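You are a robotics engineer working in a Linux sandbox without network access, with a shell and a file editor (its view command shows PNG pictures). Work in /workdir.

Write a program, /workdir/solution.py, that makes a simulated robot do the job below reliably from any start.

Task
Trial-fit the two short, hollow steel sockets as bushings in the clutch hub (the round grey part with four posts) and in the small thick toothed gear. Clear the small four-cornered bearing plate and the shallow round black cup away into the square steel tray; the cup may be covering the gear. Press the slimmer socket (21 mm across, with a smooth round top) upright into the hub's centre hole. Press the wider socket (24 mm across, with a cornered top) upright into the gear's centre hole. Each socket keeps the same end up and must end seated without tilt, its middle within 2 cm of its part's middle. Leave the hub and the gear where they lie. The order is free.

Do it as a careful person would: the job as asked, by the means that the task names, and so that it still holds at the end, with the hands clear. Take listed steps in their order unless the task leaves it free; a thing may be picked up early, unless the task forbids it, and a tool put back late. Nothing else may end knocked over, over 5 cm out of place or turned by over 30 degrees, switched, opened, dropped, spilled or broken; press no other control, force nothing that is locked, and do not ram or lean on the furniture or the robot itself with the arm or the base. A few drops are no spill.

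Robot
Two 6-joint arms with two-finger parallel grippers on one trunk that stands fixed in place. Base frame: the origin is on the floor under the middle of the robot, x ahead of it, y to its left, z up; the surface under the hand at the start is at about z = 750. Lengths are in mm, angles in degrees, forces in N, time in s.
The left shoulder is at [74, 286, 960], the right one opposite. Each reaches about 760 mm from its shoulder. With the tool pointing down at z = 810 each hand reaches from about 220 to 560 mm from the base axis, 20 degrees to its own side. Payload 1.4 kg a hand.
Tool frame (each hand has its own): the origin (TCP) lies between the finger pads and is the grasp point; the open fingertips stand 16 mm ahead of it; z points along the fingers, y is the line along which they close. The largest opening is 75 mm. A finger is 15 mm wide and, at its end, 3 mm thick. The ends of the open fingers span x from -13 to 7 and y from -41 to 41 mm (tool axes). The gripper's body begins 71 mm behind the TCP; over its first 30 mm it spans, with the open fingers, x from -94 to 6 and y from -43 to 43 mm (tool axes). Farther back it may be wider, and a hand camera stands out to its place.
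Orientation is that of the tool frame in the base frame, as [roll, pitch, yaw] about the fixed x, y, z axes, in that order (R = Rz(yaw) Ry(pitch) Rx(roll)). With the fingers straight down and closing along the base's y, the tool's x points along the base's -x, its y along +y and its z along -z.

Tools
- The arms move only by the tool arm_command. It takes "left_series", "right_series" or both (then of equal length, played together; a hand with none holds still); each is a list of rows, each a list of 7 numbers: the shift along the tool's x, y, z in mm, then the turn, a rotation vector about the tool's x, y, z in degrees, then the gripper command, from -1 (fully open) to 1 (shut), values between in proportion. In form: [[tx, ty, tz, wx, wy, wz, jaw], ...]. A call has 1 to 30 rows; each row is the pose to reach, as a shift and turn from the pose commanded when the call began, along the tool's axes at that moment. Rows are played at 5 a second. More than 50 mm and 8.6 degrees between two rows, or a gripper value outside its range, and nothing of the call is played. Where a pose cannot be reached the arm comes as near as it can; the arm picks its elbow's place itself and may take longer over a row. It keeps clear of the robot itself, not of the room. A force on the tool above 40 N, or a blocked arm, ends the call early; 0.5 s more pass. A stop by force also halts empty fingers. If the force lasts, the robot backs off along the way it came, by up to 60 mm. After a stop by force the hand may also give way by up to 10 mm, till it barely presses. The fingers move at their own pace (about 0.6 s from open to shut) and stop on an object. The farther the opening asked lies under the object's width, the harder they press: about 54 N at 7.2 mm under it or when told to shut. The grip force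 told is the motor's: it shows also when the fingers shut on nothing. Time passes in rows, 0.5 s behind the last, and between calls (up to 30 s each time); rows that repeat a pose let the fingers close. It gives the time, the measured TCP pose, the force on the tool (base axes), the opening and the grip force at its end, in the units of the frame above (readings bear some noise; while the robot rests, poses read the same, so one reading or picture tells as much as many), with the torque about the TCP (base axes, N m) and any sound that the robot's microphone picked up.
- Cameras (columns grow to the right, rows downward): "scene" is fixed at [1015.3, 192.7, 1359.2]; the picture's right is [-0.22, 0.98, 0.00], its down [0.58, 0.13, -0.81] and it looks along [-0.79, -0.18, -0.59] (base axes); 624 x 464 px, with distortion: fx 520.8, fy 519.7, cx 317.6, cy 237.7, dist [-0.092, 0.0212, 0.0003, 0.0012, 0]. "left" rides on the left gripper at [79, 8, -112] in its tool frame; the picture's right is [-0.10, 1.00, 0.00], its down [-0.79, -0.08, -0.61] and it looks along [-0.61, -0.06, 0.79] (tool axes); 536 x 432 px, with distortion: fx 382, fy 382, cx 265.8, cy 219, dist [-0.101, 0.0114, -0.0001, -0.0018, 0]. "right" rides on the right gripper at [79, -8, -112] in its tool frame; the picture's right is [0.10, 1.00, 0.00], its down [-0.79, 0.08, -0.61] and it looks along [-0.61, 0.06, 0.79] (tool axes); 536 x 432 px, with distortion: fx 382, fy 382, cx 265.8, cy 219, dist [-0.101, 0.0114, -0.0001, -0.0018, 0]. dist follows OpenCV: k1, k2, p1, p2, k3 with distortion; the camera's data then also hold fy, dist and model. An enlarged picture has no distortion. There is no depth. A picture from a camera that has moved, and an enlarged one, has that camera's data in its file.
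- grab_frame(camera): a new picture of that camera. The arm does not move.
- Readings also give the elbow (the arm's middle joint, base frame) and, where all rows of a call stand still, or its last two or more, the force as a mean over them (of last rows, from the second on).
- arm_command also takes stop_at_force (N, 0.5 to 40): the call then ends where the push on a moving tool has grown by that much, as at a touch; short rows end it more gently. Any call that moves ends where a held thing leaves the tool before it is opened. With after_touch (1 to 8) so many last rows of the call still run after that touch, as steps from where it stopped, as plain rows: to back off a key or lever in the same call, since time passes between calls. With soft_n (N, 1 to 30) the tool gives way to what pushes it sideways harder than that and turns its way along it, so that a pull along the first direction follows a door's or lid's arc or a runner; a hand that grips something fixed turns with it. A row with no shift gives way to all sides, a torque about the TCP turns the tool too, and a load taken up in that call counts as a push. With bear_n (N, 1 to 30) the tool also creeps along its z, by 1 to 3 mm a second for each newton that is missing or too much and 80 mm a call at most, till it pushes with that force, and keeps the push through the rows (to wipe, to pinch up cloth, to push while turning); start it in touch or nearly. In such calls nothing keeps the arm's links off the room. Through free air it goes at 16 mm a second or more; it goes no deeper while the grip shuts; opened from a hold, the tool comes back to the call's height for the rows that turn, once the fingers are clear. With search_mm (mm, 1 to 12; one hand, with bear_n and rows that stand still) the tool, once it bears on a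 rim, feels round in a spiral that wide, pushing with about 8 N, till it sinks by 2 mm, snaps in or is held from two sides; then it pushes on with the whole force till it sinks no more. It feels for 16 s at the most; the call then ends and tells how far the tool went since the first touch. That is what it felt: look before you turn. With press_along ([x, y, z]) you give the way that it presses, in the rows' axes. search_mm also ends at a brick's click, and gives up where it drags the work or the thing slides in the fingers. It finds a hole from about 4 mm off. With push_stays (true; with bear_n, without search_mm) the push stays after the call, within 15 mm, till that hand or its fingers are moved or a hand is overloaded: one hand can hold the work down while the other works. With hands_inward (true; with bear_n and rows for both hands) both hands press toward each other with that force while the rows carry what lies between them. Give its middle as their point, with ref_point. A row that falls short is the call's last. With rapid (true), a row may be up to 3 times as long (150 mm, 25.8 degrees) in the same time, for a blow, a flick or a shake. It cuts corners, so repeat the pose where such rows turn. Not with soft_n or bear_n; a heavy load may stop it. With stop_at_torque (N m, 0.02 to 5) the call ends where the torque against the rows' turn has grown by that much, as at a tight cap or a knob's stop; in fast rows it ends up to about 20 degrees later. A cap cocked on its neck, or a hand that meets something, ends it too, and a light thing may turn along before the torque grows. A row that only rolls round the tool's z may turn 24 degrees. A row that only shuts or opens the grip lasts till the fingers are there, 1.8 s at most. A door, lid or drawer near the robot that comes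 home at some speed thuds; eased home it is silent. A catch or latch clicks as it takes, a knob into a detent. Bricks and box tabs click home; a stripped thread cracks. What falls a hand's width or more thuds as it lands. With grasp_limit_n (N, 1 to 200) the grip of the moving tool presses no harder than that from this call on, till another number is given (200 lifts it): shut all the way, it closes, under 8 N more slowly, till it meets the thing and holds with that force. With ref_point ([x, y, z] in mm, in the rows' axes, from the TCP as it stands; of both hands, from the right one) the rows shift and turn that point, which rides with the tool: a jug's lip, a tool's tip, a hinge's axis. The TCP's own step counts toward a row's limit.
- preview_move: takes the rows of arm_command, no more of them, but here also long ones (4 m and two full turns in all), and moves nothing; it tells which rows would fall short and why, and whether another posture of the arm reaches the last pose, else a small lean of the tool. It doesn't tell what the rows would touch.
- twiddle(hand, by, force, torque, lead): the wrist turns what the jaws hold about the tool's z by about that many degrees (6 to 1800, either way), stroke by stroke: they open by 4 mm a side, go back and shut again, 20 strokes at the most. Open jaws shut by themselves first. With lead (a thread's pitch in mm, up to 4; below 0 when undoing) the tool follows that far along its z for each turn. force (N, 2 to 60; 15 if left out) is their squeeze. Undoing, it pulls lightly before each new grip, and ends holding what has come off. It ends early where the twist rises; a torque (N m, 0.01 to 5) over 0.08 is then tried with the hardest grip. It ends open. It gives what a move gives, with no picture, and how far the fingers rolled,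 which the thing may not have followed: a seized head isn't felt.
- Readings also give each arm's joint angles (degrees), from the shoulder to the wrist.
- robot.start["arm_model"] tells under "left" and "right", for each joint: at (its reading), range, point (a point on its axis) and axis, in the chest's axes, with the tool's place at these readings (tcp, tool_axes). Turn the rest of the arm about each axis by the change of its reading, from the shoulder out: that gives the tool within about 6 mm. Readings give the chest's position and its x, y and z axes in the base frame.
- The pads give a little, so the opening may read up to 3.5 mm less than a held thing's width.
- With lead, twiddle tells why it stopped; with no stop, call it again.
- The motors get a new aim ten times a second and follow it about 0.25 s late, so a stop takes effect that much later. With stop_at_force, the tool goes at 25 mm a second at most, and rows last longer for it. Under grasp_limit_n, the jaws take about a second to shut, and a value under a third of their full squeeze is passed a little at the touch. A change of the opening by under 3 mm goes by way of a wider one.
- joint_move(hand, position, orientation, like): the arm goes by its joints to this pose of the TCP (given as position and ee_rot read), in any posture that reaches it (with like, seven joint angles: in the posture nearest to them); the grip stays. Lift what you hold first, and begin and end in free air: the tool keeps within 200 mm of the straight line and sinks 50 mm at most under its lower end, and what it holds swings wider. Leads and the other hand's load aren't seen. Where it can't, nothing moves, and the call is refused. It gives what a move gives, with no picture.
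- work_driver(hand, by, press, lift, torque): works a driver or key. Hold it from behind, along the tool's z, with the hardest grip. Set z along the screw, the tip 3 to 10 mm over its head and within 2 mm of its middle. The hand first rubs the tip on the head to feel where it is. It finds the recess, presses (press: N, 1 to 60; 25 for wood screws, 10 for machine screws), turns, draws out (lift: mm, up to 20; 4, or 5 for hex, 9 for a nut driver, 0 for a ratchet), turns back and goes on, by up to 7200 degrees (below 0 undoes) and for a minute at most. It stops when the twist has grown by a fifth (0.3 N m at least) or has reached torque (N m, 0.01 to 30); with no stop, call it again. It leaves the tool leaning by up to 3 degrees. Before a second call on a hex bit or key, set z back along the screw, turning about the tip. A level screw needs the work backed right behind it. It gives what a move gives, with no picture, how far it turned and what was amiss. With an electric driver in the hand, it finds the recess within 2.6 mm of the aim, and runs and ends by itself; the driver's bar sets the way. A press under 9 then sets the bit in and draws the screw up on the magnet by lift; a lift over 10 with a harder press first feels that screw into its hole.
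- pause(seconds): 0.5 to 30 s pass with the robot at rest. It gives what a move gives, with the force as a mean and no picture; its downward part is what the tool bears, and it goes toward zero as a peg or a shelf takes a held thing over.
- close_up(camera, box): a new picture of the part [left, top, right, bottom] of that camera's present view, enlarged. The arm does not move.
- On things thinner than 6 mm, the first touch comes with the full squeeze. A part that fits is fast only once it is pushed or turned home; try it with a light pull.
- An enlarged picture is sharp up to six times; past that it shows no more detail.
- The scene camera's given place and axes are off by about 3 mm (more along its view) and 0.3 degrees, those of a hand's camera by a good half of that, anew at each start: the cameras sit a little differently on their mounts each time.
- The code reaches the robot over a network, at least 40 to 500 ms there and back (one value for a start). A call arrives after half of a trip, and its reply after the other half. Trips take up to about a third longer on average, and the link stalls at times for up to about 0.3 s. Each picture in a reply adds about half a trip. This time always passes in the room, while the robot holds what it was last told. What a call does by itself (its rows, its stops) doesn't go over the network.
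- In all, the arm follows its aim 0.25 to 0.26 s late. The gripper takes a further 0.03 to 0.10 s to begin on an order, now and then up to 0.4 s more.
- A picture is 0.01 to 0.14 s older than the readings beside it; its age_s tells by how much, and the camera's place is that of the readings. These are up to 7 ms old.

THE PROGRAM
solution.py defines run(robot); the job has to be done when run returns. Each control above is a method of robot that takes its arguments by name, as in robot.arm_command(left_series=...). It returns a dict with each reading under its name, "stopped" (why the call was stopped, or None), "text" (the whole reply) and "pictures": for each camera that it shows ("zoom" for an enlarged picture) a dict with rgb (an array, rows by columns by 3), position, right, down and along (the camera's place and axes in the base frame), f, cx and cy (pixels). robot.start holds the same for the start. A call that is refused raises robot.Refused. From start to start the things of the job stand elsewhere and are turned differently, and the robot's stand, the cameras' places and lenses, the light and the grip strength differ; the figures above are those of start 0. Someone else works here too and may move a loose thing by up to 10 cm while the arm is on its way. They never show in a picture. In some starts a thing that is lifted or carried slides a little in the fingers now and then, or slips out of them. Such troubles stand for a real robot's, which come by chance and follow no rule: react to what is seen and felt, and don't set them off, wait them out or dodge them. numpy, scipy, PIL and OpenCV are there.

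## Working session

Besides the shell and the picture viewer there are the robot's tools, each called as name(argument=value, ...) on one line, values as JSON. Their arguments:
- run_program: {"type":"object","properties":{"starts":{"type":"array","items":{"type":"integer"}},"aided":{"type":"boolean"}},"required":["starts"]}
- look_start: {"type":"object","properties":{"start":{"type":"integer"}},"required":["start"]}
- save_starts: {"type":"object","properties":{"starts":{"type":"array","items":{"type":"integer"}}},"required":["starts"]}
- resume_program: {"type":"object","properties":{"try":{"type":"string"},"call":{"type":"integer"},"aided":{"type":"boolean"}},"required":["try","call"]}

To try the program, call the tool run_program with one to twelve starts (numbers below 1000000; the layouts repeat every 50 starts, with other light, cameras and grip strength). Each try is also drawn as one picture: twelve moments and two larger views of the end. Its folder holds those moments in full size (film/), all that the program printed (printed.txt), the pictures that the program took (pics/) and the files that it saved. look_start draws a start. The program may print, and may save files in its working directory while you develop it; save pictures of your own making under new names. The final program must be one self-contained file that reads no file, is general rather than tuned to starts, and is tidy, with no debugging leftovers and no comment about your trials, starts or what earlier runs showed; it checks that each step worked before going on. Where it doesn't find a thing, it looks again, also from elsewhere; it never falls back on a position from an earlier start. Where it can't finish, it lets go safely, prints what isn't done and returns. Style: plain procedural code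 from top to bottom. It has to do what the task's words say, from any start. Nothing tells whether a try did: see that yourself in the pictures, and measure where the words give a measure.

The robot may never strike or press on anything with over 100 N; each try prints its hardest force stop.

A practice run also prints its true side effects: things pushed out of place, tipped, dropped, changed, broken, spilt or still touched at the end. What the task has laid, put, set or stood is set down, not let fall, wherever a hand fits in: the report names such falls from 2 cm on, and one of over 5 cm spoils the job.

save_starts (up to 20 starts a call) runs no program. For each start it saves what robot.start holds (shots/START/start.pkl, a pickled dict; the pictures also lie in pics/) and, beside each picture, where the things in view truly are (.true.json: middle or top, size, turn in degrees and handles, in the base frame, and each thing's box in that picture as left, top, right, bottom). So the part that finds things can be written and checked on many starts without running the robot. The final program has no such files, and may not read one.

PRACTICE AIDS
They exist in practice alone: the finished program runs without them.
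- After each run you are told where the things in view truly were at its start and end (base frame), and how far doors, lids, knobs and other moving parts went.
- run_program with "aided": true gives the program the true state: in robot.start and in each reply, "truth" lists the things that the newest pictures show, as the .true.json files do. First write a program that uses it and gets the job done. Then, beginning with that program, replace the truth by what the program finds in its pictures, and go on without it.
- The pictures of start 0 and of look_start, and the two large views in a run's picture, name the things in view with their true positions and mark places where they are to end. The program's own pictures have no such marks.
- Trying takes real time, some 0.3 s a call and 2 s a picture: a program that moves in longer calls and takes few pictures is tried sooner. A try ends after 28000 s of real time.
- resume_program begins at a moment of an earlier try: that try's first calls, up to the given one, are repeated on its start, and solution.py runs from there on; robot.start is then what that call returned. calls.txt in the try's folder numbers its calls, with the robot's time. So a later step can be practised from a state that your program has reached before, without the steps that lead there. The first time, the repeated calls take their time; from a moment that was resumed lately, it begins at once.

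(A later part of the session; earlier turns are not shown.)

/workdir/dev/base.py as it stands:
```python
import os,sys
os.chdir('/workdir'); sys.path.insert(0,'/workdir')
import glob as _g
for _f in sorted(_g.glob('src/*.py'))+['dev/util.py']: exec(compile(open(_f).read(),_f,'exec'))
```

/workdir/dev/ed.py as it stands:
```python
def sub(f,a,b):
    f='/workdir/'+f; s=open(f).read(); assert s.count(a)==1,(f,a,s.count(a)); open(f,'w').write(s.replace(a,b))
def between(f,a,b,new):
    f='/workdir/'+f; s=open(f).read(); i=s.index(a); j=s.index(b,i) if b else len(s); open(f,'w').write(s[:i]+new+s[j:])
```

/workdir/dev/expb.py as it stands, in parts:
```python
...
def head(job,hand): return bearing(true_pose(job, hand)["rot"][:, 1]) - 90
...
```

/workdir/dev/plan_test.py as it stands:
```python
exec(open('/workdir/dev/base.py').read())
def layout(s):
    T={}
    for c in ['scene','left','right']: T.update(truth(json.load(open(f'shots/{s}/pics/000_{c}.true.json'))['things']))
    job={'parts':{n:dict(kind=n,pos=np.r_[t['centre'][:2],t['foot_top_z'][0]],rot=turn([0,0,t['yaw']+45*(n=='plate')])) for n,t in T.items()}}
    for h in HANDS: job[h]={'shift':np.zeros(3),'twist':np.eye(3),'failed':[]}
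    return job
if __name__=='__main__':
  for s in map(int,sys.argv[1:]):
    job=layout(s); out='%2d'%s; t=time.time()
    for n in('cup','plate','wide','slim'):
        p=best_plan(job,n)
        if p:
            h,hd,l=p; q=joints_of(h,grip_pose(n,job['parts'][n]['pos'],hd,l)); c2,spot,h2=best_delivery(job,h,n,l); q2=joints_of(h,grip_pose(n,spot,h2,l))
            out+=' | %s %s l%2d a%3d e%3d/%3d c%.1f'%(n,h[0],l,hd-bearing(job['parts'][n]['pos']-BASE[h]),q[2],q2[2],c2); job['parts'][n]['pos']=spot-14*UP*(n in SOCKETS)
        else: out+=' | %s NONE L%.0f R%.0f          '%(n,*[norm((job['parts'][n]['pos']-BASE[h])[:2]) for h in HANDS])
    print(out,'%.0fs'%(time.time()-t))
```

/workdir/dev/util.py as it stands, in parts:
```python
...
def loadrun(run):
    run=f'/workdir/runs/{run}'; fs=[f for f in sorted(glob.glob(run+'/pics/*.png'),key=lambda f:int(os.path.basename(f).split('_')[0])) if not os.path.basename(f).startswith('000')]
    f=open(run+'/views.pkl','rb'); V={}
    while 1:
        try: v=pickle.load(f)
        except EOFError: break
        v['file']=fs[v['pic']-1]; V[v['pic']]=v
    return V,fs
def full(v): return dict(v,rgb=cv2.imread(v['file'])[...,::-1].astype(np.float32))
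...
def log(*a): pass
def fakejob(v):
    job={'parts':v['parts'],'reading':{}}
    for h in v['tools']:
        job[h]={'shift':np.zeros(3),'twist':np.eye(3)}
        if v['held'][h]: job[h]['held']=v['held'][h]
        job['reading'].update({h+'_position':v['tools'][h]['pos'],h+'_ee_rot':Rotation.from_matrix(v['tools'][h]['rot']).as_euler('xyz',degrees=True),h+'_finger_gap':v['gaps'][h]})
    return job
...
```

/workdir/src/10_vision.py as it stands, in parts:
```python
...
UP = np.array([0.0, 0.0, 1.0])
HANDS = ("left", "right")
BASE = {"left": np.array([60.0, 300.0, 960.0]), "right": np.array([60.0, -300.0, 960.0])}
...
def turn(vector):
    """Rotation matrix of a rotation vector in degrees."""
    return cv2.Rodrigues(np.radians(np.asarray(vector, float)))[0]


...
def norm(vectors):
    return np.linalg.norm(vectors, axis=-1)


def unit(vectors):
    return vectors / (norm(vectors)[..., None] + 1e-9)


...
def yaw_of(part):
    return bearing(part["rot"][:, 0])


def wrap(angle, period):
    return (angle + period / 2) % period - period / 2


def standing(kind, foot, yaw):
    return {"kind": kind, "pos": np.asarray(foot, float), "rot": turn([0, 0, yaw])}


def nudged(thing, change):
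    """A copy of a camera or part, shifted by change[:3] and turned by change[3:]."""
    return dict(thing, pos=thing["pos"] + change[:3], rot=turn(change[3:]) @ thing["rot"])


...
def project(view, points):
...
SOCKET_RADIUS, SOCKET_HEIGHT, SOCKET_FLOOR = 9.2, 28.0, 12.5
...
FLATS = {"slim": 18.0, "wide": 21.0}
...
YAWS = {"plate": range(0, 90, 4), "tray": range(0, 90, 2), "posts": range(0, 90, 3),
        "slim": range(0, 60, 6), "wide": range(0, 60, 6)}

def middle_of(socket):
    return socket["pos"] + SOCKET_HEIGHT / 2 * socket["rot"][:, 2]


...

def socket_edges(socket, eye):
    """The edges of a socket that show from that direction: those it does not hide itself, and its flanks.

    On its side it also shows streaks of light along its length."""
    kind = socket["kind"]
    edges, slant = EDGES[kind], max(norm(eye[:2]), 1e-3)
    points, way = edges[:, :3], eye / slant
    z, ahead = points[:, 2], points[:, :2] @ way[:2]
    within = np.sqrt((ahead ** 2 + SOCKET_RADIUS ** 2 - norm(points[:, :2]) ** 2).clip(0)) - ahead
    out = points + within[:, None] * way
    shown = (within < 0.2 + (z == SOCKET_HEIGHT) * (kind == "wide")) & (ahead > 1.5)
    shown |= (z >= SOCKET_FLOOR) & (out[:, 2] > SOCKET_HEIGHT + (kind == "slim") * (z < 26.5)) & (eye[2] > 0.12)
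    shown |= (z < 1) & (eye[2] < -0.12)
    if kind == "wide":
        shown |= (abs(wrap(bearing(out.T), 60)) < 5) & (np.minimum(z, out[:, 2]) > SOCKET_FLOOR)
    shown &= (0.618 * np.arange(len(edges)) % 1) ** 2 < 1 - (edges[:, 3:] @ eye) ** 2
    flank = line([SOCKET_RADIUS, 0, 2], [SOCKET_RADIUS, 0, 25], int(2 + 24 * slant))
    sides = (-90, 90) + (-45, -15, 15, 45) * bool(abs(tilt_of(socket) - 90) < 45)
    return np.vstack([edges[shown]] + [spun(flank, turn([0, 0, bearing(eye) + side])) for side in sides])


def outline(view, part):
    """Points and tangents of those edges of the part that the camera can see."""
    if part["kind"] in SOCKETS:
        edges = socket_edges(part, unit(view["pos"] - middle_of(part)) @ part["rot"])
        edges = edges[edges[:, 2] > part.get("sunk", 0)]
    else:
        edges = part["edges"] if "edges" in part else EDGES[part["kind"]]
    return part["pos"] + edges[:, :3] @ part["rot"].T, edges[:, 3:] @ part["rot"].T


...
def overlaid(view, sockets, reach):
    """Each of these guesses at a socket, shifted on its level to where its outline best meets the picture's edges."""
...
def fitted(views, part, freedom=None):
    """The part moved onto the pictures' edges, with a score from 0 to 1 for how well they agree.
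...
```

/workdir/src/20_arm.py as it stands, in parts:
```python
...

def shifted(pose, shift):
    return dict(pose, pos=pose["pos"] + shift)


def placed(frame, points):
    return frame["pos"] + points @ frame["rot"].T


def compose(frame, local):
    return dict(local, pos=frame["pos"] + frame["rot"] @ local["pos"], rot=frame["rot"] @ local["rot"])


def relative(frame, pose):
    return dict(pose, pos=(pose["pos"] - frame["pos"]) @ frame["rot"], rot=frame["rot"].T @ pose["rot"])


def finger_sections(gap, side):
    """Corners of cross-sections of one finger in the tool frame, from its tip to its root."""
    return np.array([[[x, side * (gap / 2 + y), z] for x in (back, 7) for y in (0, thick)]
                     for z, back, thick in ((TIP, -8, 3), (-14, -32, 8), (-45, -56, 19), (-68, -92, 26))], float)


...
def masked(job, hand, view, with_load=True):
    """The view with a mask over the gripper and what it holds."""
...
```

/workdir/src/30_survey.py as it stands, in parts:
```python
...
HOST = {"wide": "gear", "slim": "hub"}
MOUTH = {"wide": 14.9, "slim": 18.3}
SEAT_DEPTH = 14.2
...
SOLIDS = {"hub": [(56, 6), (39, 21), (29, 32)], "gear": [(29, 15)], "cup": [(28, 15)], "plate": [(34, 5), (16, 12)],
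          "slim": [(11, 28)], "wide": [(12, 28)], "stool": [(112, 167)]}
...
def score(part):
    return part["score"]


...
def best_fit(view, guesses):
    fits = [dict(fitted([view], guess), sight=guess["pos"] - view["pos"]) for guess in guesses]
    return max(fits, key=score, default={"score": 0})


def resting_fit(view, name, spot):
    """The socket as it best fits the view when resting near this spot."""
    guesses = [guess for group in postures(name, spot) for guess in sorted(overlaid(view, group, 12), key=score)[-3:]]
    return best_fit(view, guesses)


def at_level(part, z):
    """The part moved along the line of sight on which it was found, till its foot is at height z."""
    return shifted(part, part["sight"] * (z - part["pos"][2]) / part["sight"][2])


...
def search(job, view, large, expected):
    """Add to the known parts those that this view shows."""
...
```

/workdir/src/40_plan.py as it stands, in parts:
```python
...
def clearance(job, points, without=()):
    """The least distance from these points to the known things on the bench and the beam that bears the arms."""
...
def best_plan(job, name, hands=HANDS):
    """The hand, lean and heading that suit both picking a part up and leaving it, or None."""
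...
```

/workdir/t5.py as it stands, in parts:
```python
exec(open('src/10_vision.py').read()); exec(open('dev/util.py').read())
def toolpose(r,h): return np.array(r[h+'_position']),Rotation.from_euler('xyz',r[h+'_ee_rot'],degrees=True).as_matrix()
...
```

View /workdir/v/t.png

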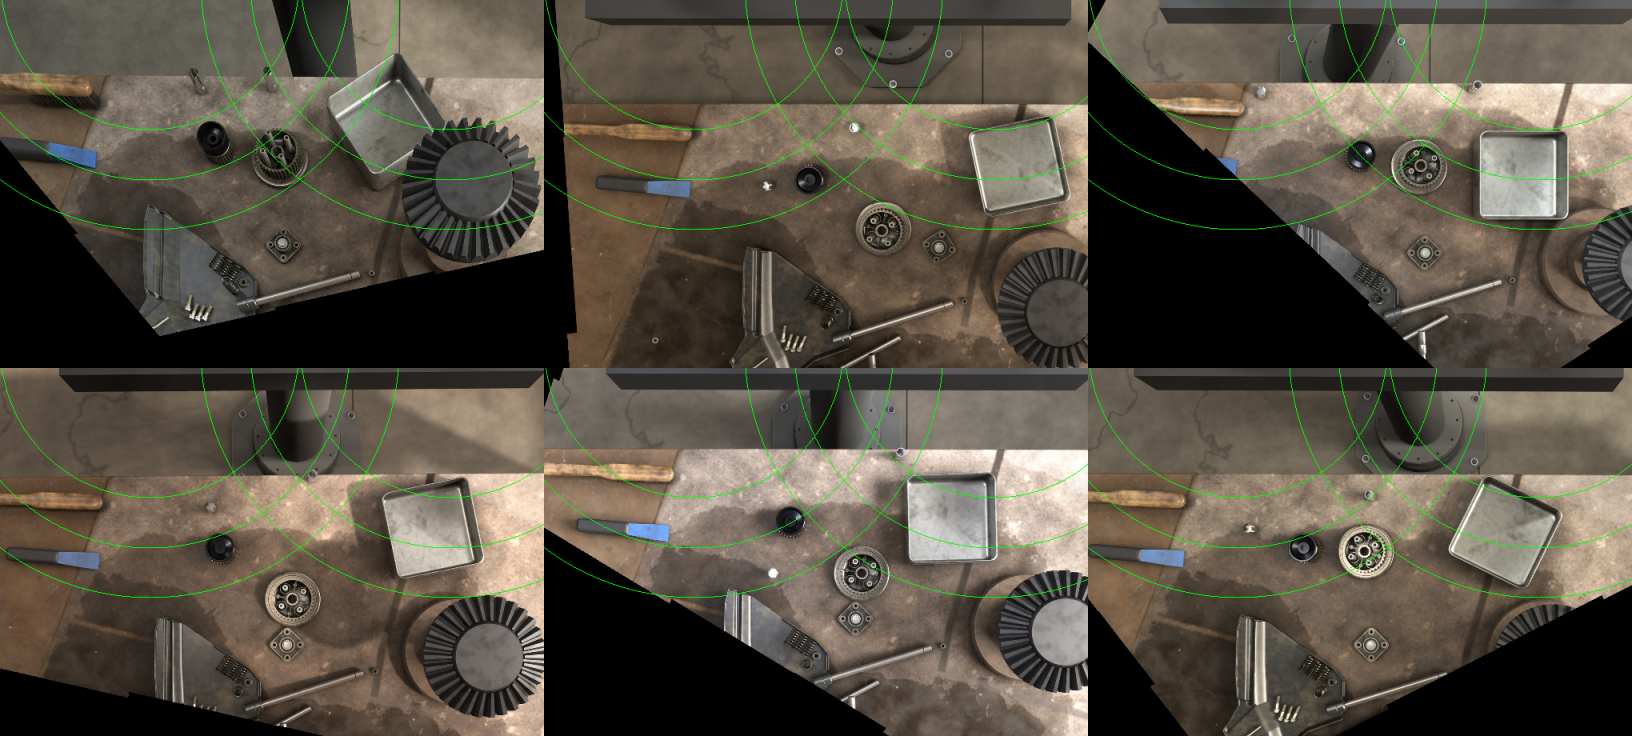

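```bash
cd /workdir && for f in $(grep -l "left the tool" runs/*/log.txt); do echo == $f; grep -B7 -A3 "EXTRA.*left the tool" $f | grep -v "look pic" | cut -c1-130 | tail -9; done 2>/dev/null | head -120
```

```text
== runs/022_start1/log.txt
      TRUE gear [460.0, -61.0, 793.0] -94.0 0 [786.0, 801.0]
      TRUE gear [461.0, -61.0, 794.0] -94.0 0 [786.0, 801.0]
    #53 t61 l 10 [446.1, 49.5, 819.3] F [6.8, -5.4, -3.8] gap 55.7 55.9   
      TRUE cup [450.0, 44.0, 811.0] -86.0 0 [804.0, 819.0]
      TRUE gear [451.0, 44.0, 797.0] -87.0 0 [789.0, 804.0]
    #55 t63 l 10 [450.3, 80.4, 832.6] F [-1.1, 1.5, 0.3] gap 0.0 42.7  EXTRA {'stopped': 'stopped in row 5 (left hand): the held t
      TRUE cup [515.0, 11.0, 761.0] 126.0 6 [751.0, 771.0]
      TRUE gear [417.0, 55.0, 757.0] -10.0 0 [750.0, 765.0]
== runs/028_start18/log.txt
      TRUE plate [645.0, 70.0, 791.0] -91.0 1 [784.0, 798.0]
    #98 t128 l 6 [646.9, 65.7, 828.9] F [2.8, -1.1, -3.0] gap 29.3 56.0   
      TRUE plate [651.0, 68.0, 808.0] -91.0 0 [802.0, 814.0]
    #99 t130 l 5 [645.5, 68.8, 825.1] F [4.9, -1.7, -2.4] gap 29.3 56.3   
      TRUE plate [649.0, 69.0, 804.0] -91.0 0 [798.0, 810.0]
    #101 t133 l 11 [582.8, 103.1, 829.6] F [-4.4, 2.0, 0.7] gap 0.0 44.2  EXTRA {'stopped': 'stopped in row 10 (left hand): the he
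      TRUE plate [615.0, 94.0, 759.0] -85.0 5 [749.0, 769.0]
TROUBLE the left arm was stopped: stopped in row 10 (left hand): the held thing left the tool; the commanded pose is now the measu
    #102 t135 l 6 [584.5, 102.5, 841.4] F [0.2, 0.0, -3.0] gap 0.0 44.2   
== runs/028_start20/log.txt
    #298 t358 r 8 [395.5, -160.4, 786.4] F [0.3, 0.5, 3.1] gap 39.4 0.1   
    zoom pic 184 right
  sighted slim [ 396.9 -165.8  750. ] [-0.1 -0.   0. ] 0.81 yaw 38.9
    #301 t360 r 3 [395.5, -160.6, 786.4] F [0.1, 0.4, 1.3] gap 16.9 49.9   
      TRUE slim [399.0, -160.0, 764.0] 39.0 1 [750.0, 778.0]
    #303 t364 r 10 [393.7, -161.5, 827.8] F [-0.2, 0.3, 0.4] gap 0.0 38.5  EXTRA {'stopped': 'stopped in row 10 (right hand): the 
      TRUE slim [387.0, -132.0, 759.0] -163.0 90 [745.0, 772.0]
TROUBLE the right arm was stopped: stopped in row 10 (right hand): the held thing left the tool; the commanded pose is now the mea
    #304 t370 r 30 [131.5, -571.6, 1015.3] F [-0.6, 1.5, -1.1] gap 74.9 0.1   
== runs/029_start16/log.txt
    #36 t50 l 3 [410.3, -101.7, 786.8] F [0.6, -0.8, 1.5] gap 54.8 58.3   
    #38 t52 l 9 [408.9, -98.9, 811.8] F [6.7, -7.6, -2.7] gap 54.8 58.1   
      TRUE cup [408.0, -107.0, 795.0] -90.0 1 [787.0, 804.0]
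    #39 t54 l 6 [409.5, -101.5, 819.7] F [2.6, -1.7, -2.1] gap 54.8 58.5   
      TRUE cup [410.0, -109.0, 804.0] -90.0 0 [796.0, 811.0]
    #41 t57 l 12 [409.8, -58.1, 827.6] F [-6.4, 6.7, 0.0] gap 0.0 44.9  EXTRA {'stopped': 'stopped in row 7 (left hand): the held 
      TRUE cup [408.0, -100.0, 772.0] -87.0 0 [765.0, 779.0]
TROUBLE the left arm was stopped: stopped in row 7 (left hand): the held thing left the tool; the commanded pose is now the measur
    #42 t64 l 30 [283.8, 465.0, 1010.3] F [4.6, 0.9, 0.9] gap 75.2 0.0   
== runs/030_start34/log.txt
  sighted plate plate [653.4 -31.1 750. ] [1.2 1.7 0. ] 0.68 yaw 42.9
    #98 t146 r 8 [652.6, -34.0, 768.3] F [-0.8, -0.1, 2.7] gap 46.1 0.0   
    zoom pic 68 right
  sighted plate plate [652.6 -32.5 750. ] [-0.8 -1.4  0. ] 0.66 yaw 54.4
    #101 t148 r 3 [652.9, -34.1, 767.3] F [1.0, 1.3, 1.8] gap 30.7 60.5   
    #103 t151 r 11 [649.0, -35.1, 803.6] F [-0.1, 0.7, 0.5] gap 0.0 43.3  EXTRA {'stopped': 'stopped in row 11 (right hand): the h
TROUBLE the right arm was stopped: stopped in row 11 (right hand): the held thing left the tool; the commanded pose is now the mea
    #104 t154 r 9 [647.0, -35.7, 829.5] F [-0.6, -0.1, -2.3] gap 0.0 43.2   
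    #105 t160 r 30 [307.3, -425.1, 1014.7] F [-2.2, 0.9, -0.8] gap 74.8 0.1   
== runs/030_start36/log.txt
    #102 t153 r 3 [648.0, -32.1, 777.1] F [-6.4, -2.0, 2.2] gap 29.5 54.2   
    #104 t156 r 11 [643.5, -34.7, 811.5] F [1.6, 1.9, -2.9] gap 29.5 54.0   
    #105 t158 r 6 [647.2, -31.2, 826.2] F [-0.4, -0.6, -3.2] gap 29.5 53.8   
    #107 t162 r 11 [590.5, 21.0, 829.7] F [5.6, 3.1, -2.0] gap 29.5 54.2   
    #109 t164 r 11 [550.6, 63.8, 833.8] F [-3.4, -4.5, -0.9] gap 0.0 37.9  EXTRA {'stopped': 'stopped in row 8 (right hand): the h
TROUBLE the right arm was stopped: stopped in row 8 (right hand): the held thing left the tool; the commanded pose is now the meas
    #110 t171 r 30 [326.0, -385.9, 1010.6] F [1.5, 0.8, 0.6] gap 74.9 0.0   
    #111 t174 r 12 [134.6, -573.5, 1005.0] F [1.6, -3.0, 1.6] gap 74.9 0.1   
```

```bash
cd /workdir && cat > dev/e1.py <<'E'
# what did "someone" move in aided runs: TRUE jumps while nothing is held
import re,glob,numpy as np
for f in sorted(glob.glob('/workdir/runs/02[1-9]_*/log.txt')):
    last={}; gap=75; step=''
    for l in open(f):
        if l.startswith('STEP'): step=l.split()[1]
        m=re.search(r'gap ([\d.]+) ([\d.]+)',l)
        if m: force=float(m[2]); gap=float(m[1])
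        m=re.match(r'\s+TRUE (\w+) \[([-\d., ]+)\]',l)
        if m:
            p=np.array(eval(m[2]))
            if m[1] in last and np.linalg.norm((p-last[m[1]])[:2])>15 and force<5: print(f.split('/')[3],step,m[1],last[m[1]],p-last[m[1]])
            last[m[1]]=p
E
python dev/e1.py; ls -d runs/02[1-9]_* | wc -l; grep -h TROUBLE runs/030*/log.txt | cut -c1-80 | sort | uniq -c
```

```text
021_start2 slim slim [272. 190. 769.] [-22.  20.  40.]
021_start2 slim hub [271. 190. 766.] [-21.  20.  40.]
021_start2 slim slim [250. 210. 809.] [-119.  363.  179.]
021_start2 slim hub [250. 210. 806.] [-119.  363.  179.]
021_start2 slim slim [131. 573. 987.] [ 189. -396.   -3.]
021_start2 slim hub [131. 573. 985.] [ 189. -396.   -4.]
021_start2 slim slim [320. 177. 984.] [-192.  399.    6.]
021_start2 slim hub [320. 177. 981.] [-192.  399.    7.]
021_start2 slim slim [128. 576. 990.] [ 212. -226.   -8.]
021_start2 slim hub [128. 576. 987.] [ 211. -226.   -8.]
021_start2 slim slim [339. 350. 982.] [-207.  225.   11.]
021_start2 slim hub [338. 350. 979.] [-205.  224.   11.]
021_start2 slim slim [133. 575. 993.] [ 115. -495.  -10.]
021_start2 slim hub [133. 575. 990.] [ 114. -495.   -9.]
021_start2 slim slim [247.  80. 983.] [-114.  496.    0.]
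021_start2 slim hub [247.  80. 981.] [-113.  495.    0.]
021_start8 plate hub [590.  39. 766.] [32. 59.  0.]
022_start14  wide [ 383. -333.  764.] [-41.  91.   0.]
024_start1  wide [ 367. -121.  764.] [ 24. -26.   0.]
024_start1  wide [ 391. -147.  764.] [ 23. -23.   0.]
024_start2  wide [ 283. -181.  764.] [-26.  54.   0.]
024_start2  wide [ 257. -127.  764.] [-15.  29.   0.]
026_start1 slim tray [408. 279. 770.] [30. 56.  0.]
026_start5 slim slim [ 410. -285.  810.] [-288. -292.  178.]
026_start5 slim hub [ 410. -285.  808.] [-288. -291.  178.]
026_start5 slim slim [ 122. -578.  988.] [189. 401.  -2.]
026_start5 slim hub [ 122. -577.  986.] [188. 399.  -2.]
026_start5 slim slim [ 311. -177.  986.] [-188. -400.    0.]
026_start5 slim hub [ 311. -177.  984.] [-188. -399.    0.]
026_start5 slim slim [ 123. -578.  986.] [209. 199.  -2.]
026_start5 slim hub [ 123. -578.  984.] [208. 199.  -3.]
026_start5 slim slim [ 331. -379.  984.] [-169. -162. -216.]
026_start5 slim hub [ 330. -379.  982.] [-168. -162. -216.]
027_start0 slim slim [286. -57. 769.] [-2. 16.  0.]
027_start0 slim hub [286. -57. 766.] [-2. 16.  0.]
027_start28 slim slim [428.  82. 764.] [-19. -82.   0.]
027_start3 slim slim [403.  10. 764.] [ -5. -92.   0.]
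027_start8 slim slim [501.  78. 764.] [-19.   7.   0.]
027_start8 slim slim [482.  85. 764.] [-38.  16.   0.]
027_start8 slim slim [444. 101. 764.] [-25.  10.   0.]
028_start15 plate plate [600. -31. 756.] [ 10. -34.   0.]
028_start17 wide wide [ 397. -167.  764.] [ 82. -58.   0.]
029_start19 wide wide [ 473. -146.  764.] [11. 23.  0.]
029_start19 wide wide [ 484. -123.  764.] [14. 31.  0.]
029_start19 wide wide [498. -92. 764.] [ 8. 15.  0.]
029_start19 wide wide [462. -60. 824.] [-253. -461.  164.]
029_start19 wide wide [ 209. -521.  988.] [-59. -31.  -6.]
029_start19 wide wide [ 149. -553.  977.] [17. 12.  5.]
029_start19 wide wide [ 166. -541.  982.] [-5. 19. 52.]
029_start19 wide wide [ 162. -519.  995.] [-13. -29. -18.]
029_start22 wide wide [ 286. -255.  764.] [ 78. -14.   0.]
029_start29 wide wide [ 461. -161.  823.] [-322. -404.  164.]
029_start29 slim wide [ 139. -565.  987.] [114. 463.  -5.]
029_start29 slim wide [ 253. -102.  982.] [  66.  127. -152.]
029_start29 slim slim [318.  23. 766.] [-20. -27.  -6.]
029_start29 slim wide [322.  29. 790.] [-31. -36.  -2.]
029_start29 slim slim [298.  -4. 760.] [-121. -217. -751.]
029_start29 slim wide [292.  -8. 816.] [ -55. -503.  170.]
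029_start29 slim wide [ 237. -511.  986.] [-100.  -53.   -7.]
53
      3 TROUBLE the fingers did not get round the slim
      1 TROUBLE the hub is not where it was thought to be
      1 TROUBLE the plate is not where it was thought to be
      1 TROUBLE the right arm was stopped: stopped in row 11 (right hand): the held thin
      1 TROUBLE the right arm was stopped: stopped in row 8 (right hand): the held thing
     17 TROUBLE the wide is not where it was thought to be
```

```bash
cd /workdir && cat > dev/e2.py <<'E'
__name__='x'; exec(open('/workdir/dev/plan_test.py').read())
rng=np.random.default_rng(int(sys.argv[1])); R={}
for s in range(int(sys.argv[1]),40,2):
    for n in('plate','wide','slim'):
      for rep in range(3):
        job=layout(s); P=job['parts']; edge=min(P['wide']['pos'][0],P['slim']['pos'][0],P['gear']['pos'][0]-100); P.pop('cup')
        if n!='plate': P.pop('plate')
        while 1:
            p=P[n]['pos']+turn([0,0,rng.uniform(0,360)])@[rng.uniform(35,100),0,0]
            if p[0]>=edge and clearance(job,p[None]-50*UP,[n])>SOLIDS[n][0][0]+10 and abs(relative(P['tray'],dict(P[n],pos=p))['pos'][:2]).max()>85: break
        P[n]['pos']=p; ok=bool(best_plan(job,n)); R.setdefault(n,[]).append(ok)
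        if not ok: print(s,n,p[:2].round(),'L%.0f R%.0f'%tuple(norm((p-BASE[h])[:2]) for h in HANDS),'goal L%.0f R%.0f'%tuple(norm((P[HOST.get(n,'tray')]['pos']-BASE[h])[:2]) for h in HANDS),'clr %.0f'%clearance(job,p[None]-50*UP,[n]))
print({n:np.mean(r) for n,r in R.items()})
E
export OMP_NUM_THREADS=1; python dev/e2.py 0 > v/a.txt & python dev/e2.py 1 > v/b.txt; wait; cat v/a.txt v/b.txt
```

```text
4 plate [741. -23.] L753 R735 goal L382 R606 clr 125
4 plate [747. -42.] L767 R733 goal L382 R606 clr 132
4 plate [708.  48.] L696 R736 goal L382 R606 clr 107
8 plate [731. -50.] L757 R717 goal L416 R707 clr 111
8 plate [757.   4.] L757 R760 goal L416 R707 clr 115
8 plate [726. -17.] L737 R723 goal L416 R707 clr 91
18 plate [703.   8.] L706 R713 goal L325 R661 clr 133
30 plate [705.  -4.] L714 R710 goal L352 R617 clr 93
30 plate [680.  -4.] L691 R687 goal L352 R617 clr 69
38 plate [706. -59.] L739 R689 goal L416 R614 clr 95
{'plate': np.float64(0.8333333333333334), 'wide': np.float64(1.0), 'slim': np.float64(1.0)}
1 plate [679.  15.] L682 R694 goal L349 R676 clr 80
21 plate [687. -14.] L701 R689 goal L330 R603 clr 71
23 slim [538. 155.] L500 R660 goal L568 R599 clr 28
25 plate [738. -72.] L773 R715 goal L389 R704 clr 202
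25 plate [721.  81.] L697 R764 goal L389 R704 clr 162
27 plate [698.   6.] L703 R708 goal L383 R588 clr 84
35 plate [747.  48.] L732 R770 goal L357 R693 clr 238
39 plate [703.  56.] L688 R735 goal L404 R683 clr 169
{'plate': np.float64(0.8833333333333333), 'wide': np.float64(1.0), 'slim': np.float64(0.9833333333333333)}
```

```bash
cd /workdir && cp -r src src_bak3 && cat > /tmp/p.py <<'E'
exec(open('/workdir/dev/ed.py').read())
# frames helpers move to the geometry section
s=open('/workdir/src/20_arm.py').read()
i,j=s.index('def shifted'),s.index('def finger_sections'); block=s[i:j]
open('/workdir/src/20_arm.py','w').write(s[:i]+s[j:])
sub('src/10_vision.py','def nudged(thing',block+'def nudged(thing')
between('src/10_vision.py','def middle_of','def socket_edges','''def resting(kind, spot, yaw, tilt, roll=0):
    """A socket that rests on this spot with its top tipped by tilt towards yaw."""
    rot = turn([0, tilt, 0]) @ turn([0, 0, roll])
    middle = (FLATS[kind] if tilt == 90 else SOCKET_HEIGHT) / 2 * UP
    return dict(standing(kind, spot, yaw), tilt=tilt, body={"pos": middle - SOCKET_HEIGHT / 2 * rot[:, 2], "rot": rot})


def postures(kind, spot):
    """The ways in which a socket can rest on this spot: upright, on its side and on its head."""
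    return [[resting(kind, spot, yaw, 0) for yaw in YAWS[kind]],
            [resting(kind, spot, yaw, 90, roll) for yaw in range(0, 360, 8) for roll in (30, 90, 150)],
            [resting(kind, spot, yaw, 180) for yaw in range(0, 180, 6)]]


def tilt_of(part):
    return part.get("tilt", 0)


def body_of(socket):
    """The socket's own frame, with z from its foot to its top."""
    return compose(socket, socket["body"]) if tilt_of(socket) else socket


def middle_of(socket):
    return placed(body_of(socket), SOCKET_HEIGHT / 2 * UP)


''')
sub('src/10_vision.py','bool(abs(tilt_of(socket) - 90) < 45)','(tilt_of(socket) == 90)')
sub('src/10_vision.py','''    if part["kind"] in SOCKETS:
        edges = socket_edges(part, unit(view["pos"] - middle_of(part)) @ part["rot"])''','''    body = body_of(part)
    if part["kind"] in SOCKETS:
        edges = socket_edges(part, unit(view["pos"] - middle_of(part)) @ body["rot"])''')
sub('src/10_vision.py','''    return part["pos"] + edges[:, :3] @ part["rot"].T, edges[:, 3:] @ part["rot"].T''','''    return placed(body, edges[:, :3]), edges[:, 3:] @ body["rot"].T''')
sub('src/10_vision.py','''def body_of(socket):
    """The socket's own frame, with z from its foot to its top."""
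    return compose(socket, socket["body"]) if tilt_of(socket) else socket''','''def body_of(part):
    """The part's own frame, with z from its foot to its top."""
    return compose(part, part["body"]) if tilt_of(part) else part''')
between('src/30_survey.py','def resting_fit','def at_level','''def resting_fits(view, spot):
    """How each socket in each posture best fits the view near this spot. In doubt a socket stands upright."""
    fits = [best_fit(view, sorted(overlaid(view, guesses, 12), key=score)[-2:])
            for name in SOCKETS for guesses in postures(name, spot)]
    return [dict(fit, score=score(fit) - 0.03 * bool(tilt_of(fit))) for fit in fits]


''')
E
python /tmp/p.py && cat > dev/e3.py <<'E'
exec(open('/workdir/dev/base.py').read())
# upright sockets in hand-camera close-ups: scores of all 6 options; in-hole scores
def in_hole(view,name,mouth):
    guesses=[dict(standing(name, mouth - depth * UP, yaw), sunk=SEAT_DEPTH + 1) for depth in np.linspace(0, SEAT_DEPTH, 11) for yaw in range(0, 60, 12)]
    return max((fitted([view],g,[0.1,0.1,3,0,0,5]) for g in guesses),key=score)
out={}
for run in [os.path.basename(r) for r in sorted(glob.glob(sys.argv[1]))]:
    V,fs=loadrun(run); ks=sorted(V); seen=set()
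    for i,k in enumerate(ks[:-1]):
        v=V[k]
        if 'sighted' not in v['tag']: continue
        h=v['tag'].split()[1]; job=fakejob(v); w=masked(job,h,full(v))
        c=np.array(w['rgb'].shape[1::-1])/2
        cand={n:norm(project(w,p['pos']+SOLIDS[n][-1][1]/2*UP)-c) for n,p in v['parts'].items() if n in SOLIDS}
        name=min(cand,key=cand.get); where=v['tag'].split()[4]
        if name in SOCKETS and name in v['truth'] and v['truth'][name]['foot_top_z'][0]<752 and where in('approach','pick_up') and norm(v['parts'][name]['pos'][:2]-v['truth'][name]['centre'][:2])<14:
            p=v['parts'][name]['pos']; t=time.time(); F=resting_fits(w,p); t=time.time()-t
            if name=='slim': F=F[3:]+F[:3]
            q=V[ks[i+1]]['parts'].get(name,F[0])
            out.setdefault((name,where),[]).append([score(F[0])]+[score(F[0])-score(f) for f in F[1:]]+[norm(q['pos']-F[0]['pos']),abs(wrap(yaw_of(F[0])-v['truth'][name]['yaw'],60))])
        if name in('hub','gear') and where=='press_in' and name not in seen:
            seen.add(name); s='slim' if name=='hub' else 'wide'; m=V[ks[i+1]]['parts'][name]['pos']+MOUTH[s]*UP
            f=in_hole(w,s,m); out.setdefault((name,'empty'),[]).append([score(f)])
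for k,a in out.items(): print(k,len(a)); print(np.percentile(np.array(a),[0,10,50,100],0))
print(t)
E
export OMP_NUM_THREADS=1; python dev/e3.py 'runs/02[79]_*' > v/a.txt & python dev/e3.py 'runs/028_*' > v/b.txt; wait; cat v/a.txt v/b.txt
```

```text
('slim', 'approach') 18
[[ 0.4   0.09 -0.01 -0.02  0.07  0.02  0.    0.03]
 [ 0.77  0.44  0.2   0.17  0.5   0.3   0.    0.05]
 [ 0.81  0.51  0.23  0.22  0.57  0.32  0.01  0.36]
 [ 0.9   0.67  0.27  0.26  0.65  0.38  0.57 11.96]]
('slim', 'pick_up') 17
[[0.77 0.48 0.13 0.19 0.52 0.26 0.   0.02]
 [0.79 0.53 0.2  0.2  0.56 0.29 0.01 0.05]
 [0.85 0.63 0.22 0.23 0.59 0.33 0.01 0.34]
 [0.91 0.71 0.48 0.25 0.67 0.38 0.04 1.22]]
('hub', 'empty') 17
[[0.  ]
 [0.13]
 [0.34]
 [0.52]]
('wide', 'approach') 8
[[0.71 0.33 0.26 0.11 0.27 0.19 0.   0.12]
 [0.71 0.34 0.27 0.14 0.28 0.2  0.01 0.13]
 [0.74 0.39 0.31 0.17 0.37 0.23 0.02 0.2 ]
 [0.83 0.45 0.37 0.19 0.41 0.3  0.17 0.55]]
('wide', 'pick_up') 8
[[0.74 0.36 0.28 0.09 0.36 0.21 0.   0.05]
 [0.76 0.36 0.29 0.12 0.38 0.21 0.01 0.1 ]
 [0.78 0.4  0.33 0.14 0.42 0.23 0.02 0.27]
 [0.82 0.46 0.6  0.16 0.65 0.26 0.03 0.68]]
('gear', 'empty') 8
[[0.  ]
 [0.  ]
 [0.  ]
 [0.21]]
0.41149330139160156
('wide', 'approach') 12
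[[0.67 0.3  0.22 0.09 0.28 0.16 0.01 0.01]
 [0.68 0.35 0.27 0.13 0.28 0.2  0.01 0.09]
 [0.75 0.41 0.31 0.18 0.37 0.25 0.02 0.36]
 [0.84 0.54 0.4  0.21 0.45 0.32 0.25 0.59]]
('wide', 'pick_up') 12
[[ 0.66  0.3   0.2   0.07  0.29  0.15  0.    0.04]
 [ 0.71  0.3   0.24  0.1   0.32  0.2   0.01  0.13]
 [ 0.77  0.38  0.3   0.14  0.38  0.22  0.02  0.46]
 [ 0.83  0.47  0.41  0.19  0.46  0.28  0.13 14.56]]
('gear', 'empty') 12
[[0.  ]
 [0.  ]
 [0.  ]
 [0.32]]
('slim', 'approach') 11
[[0.74 0.41 0.18 0.15 0.45 0.26 0.   0.  ]
 [0.78 0.45 0.18 0.16 0.53 0.28 0.01 0.  ]
 [0.79 0.51 0.23 0.21 0.57 0.3  0.01 0.33]
 [0.85 0.57 0.28 0.24 0.61 0.47 0.04 1.28]]
('slim', 'pick_up') 11
[[0.8  0.45 0.17 0.2  0.55 0.28 0.   0.15]
 [0.81 0.52 0.18 0.22 0.55 0.29 0.   0.17]
 [0.84 0.58 0.23 0.23 0.59 0.32 0.01 0.41]
 [0.9  0.66 0.26 0.26 0.63 0.36 0.02 1.06]]
('hub', 'empty') 11
[[0.14]
 [0.16]
 [0.37]
 [0.56]]
0.43616390228271484
```

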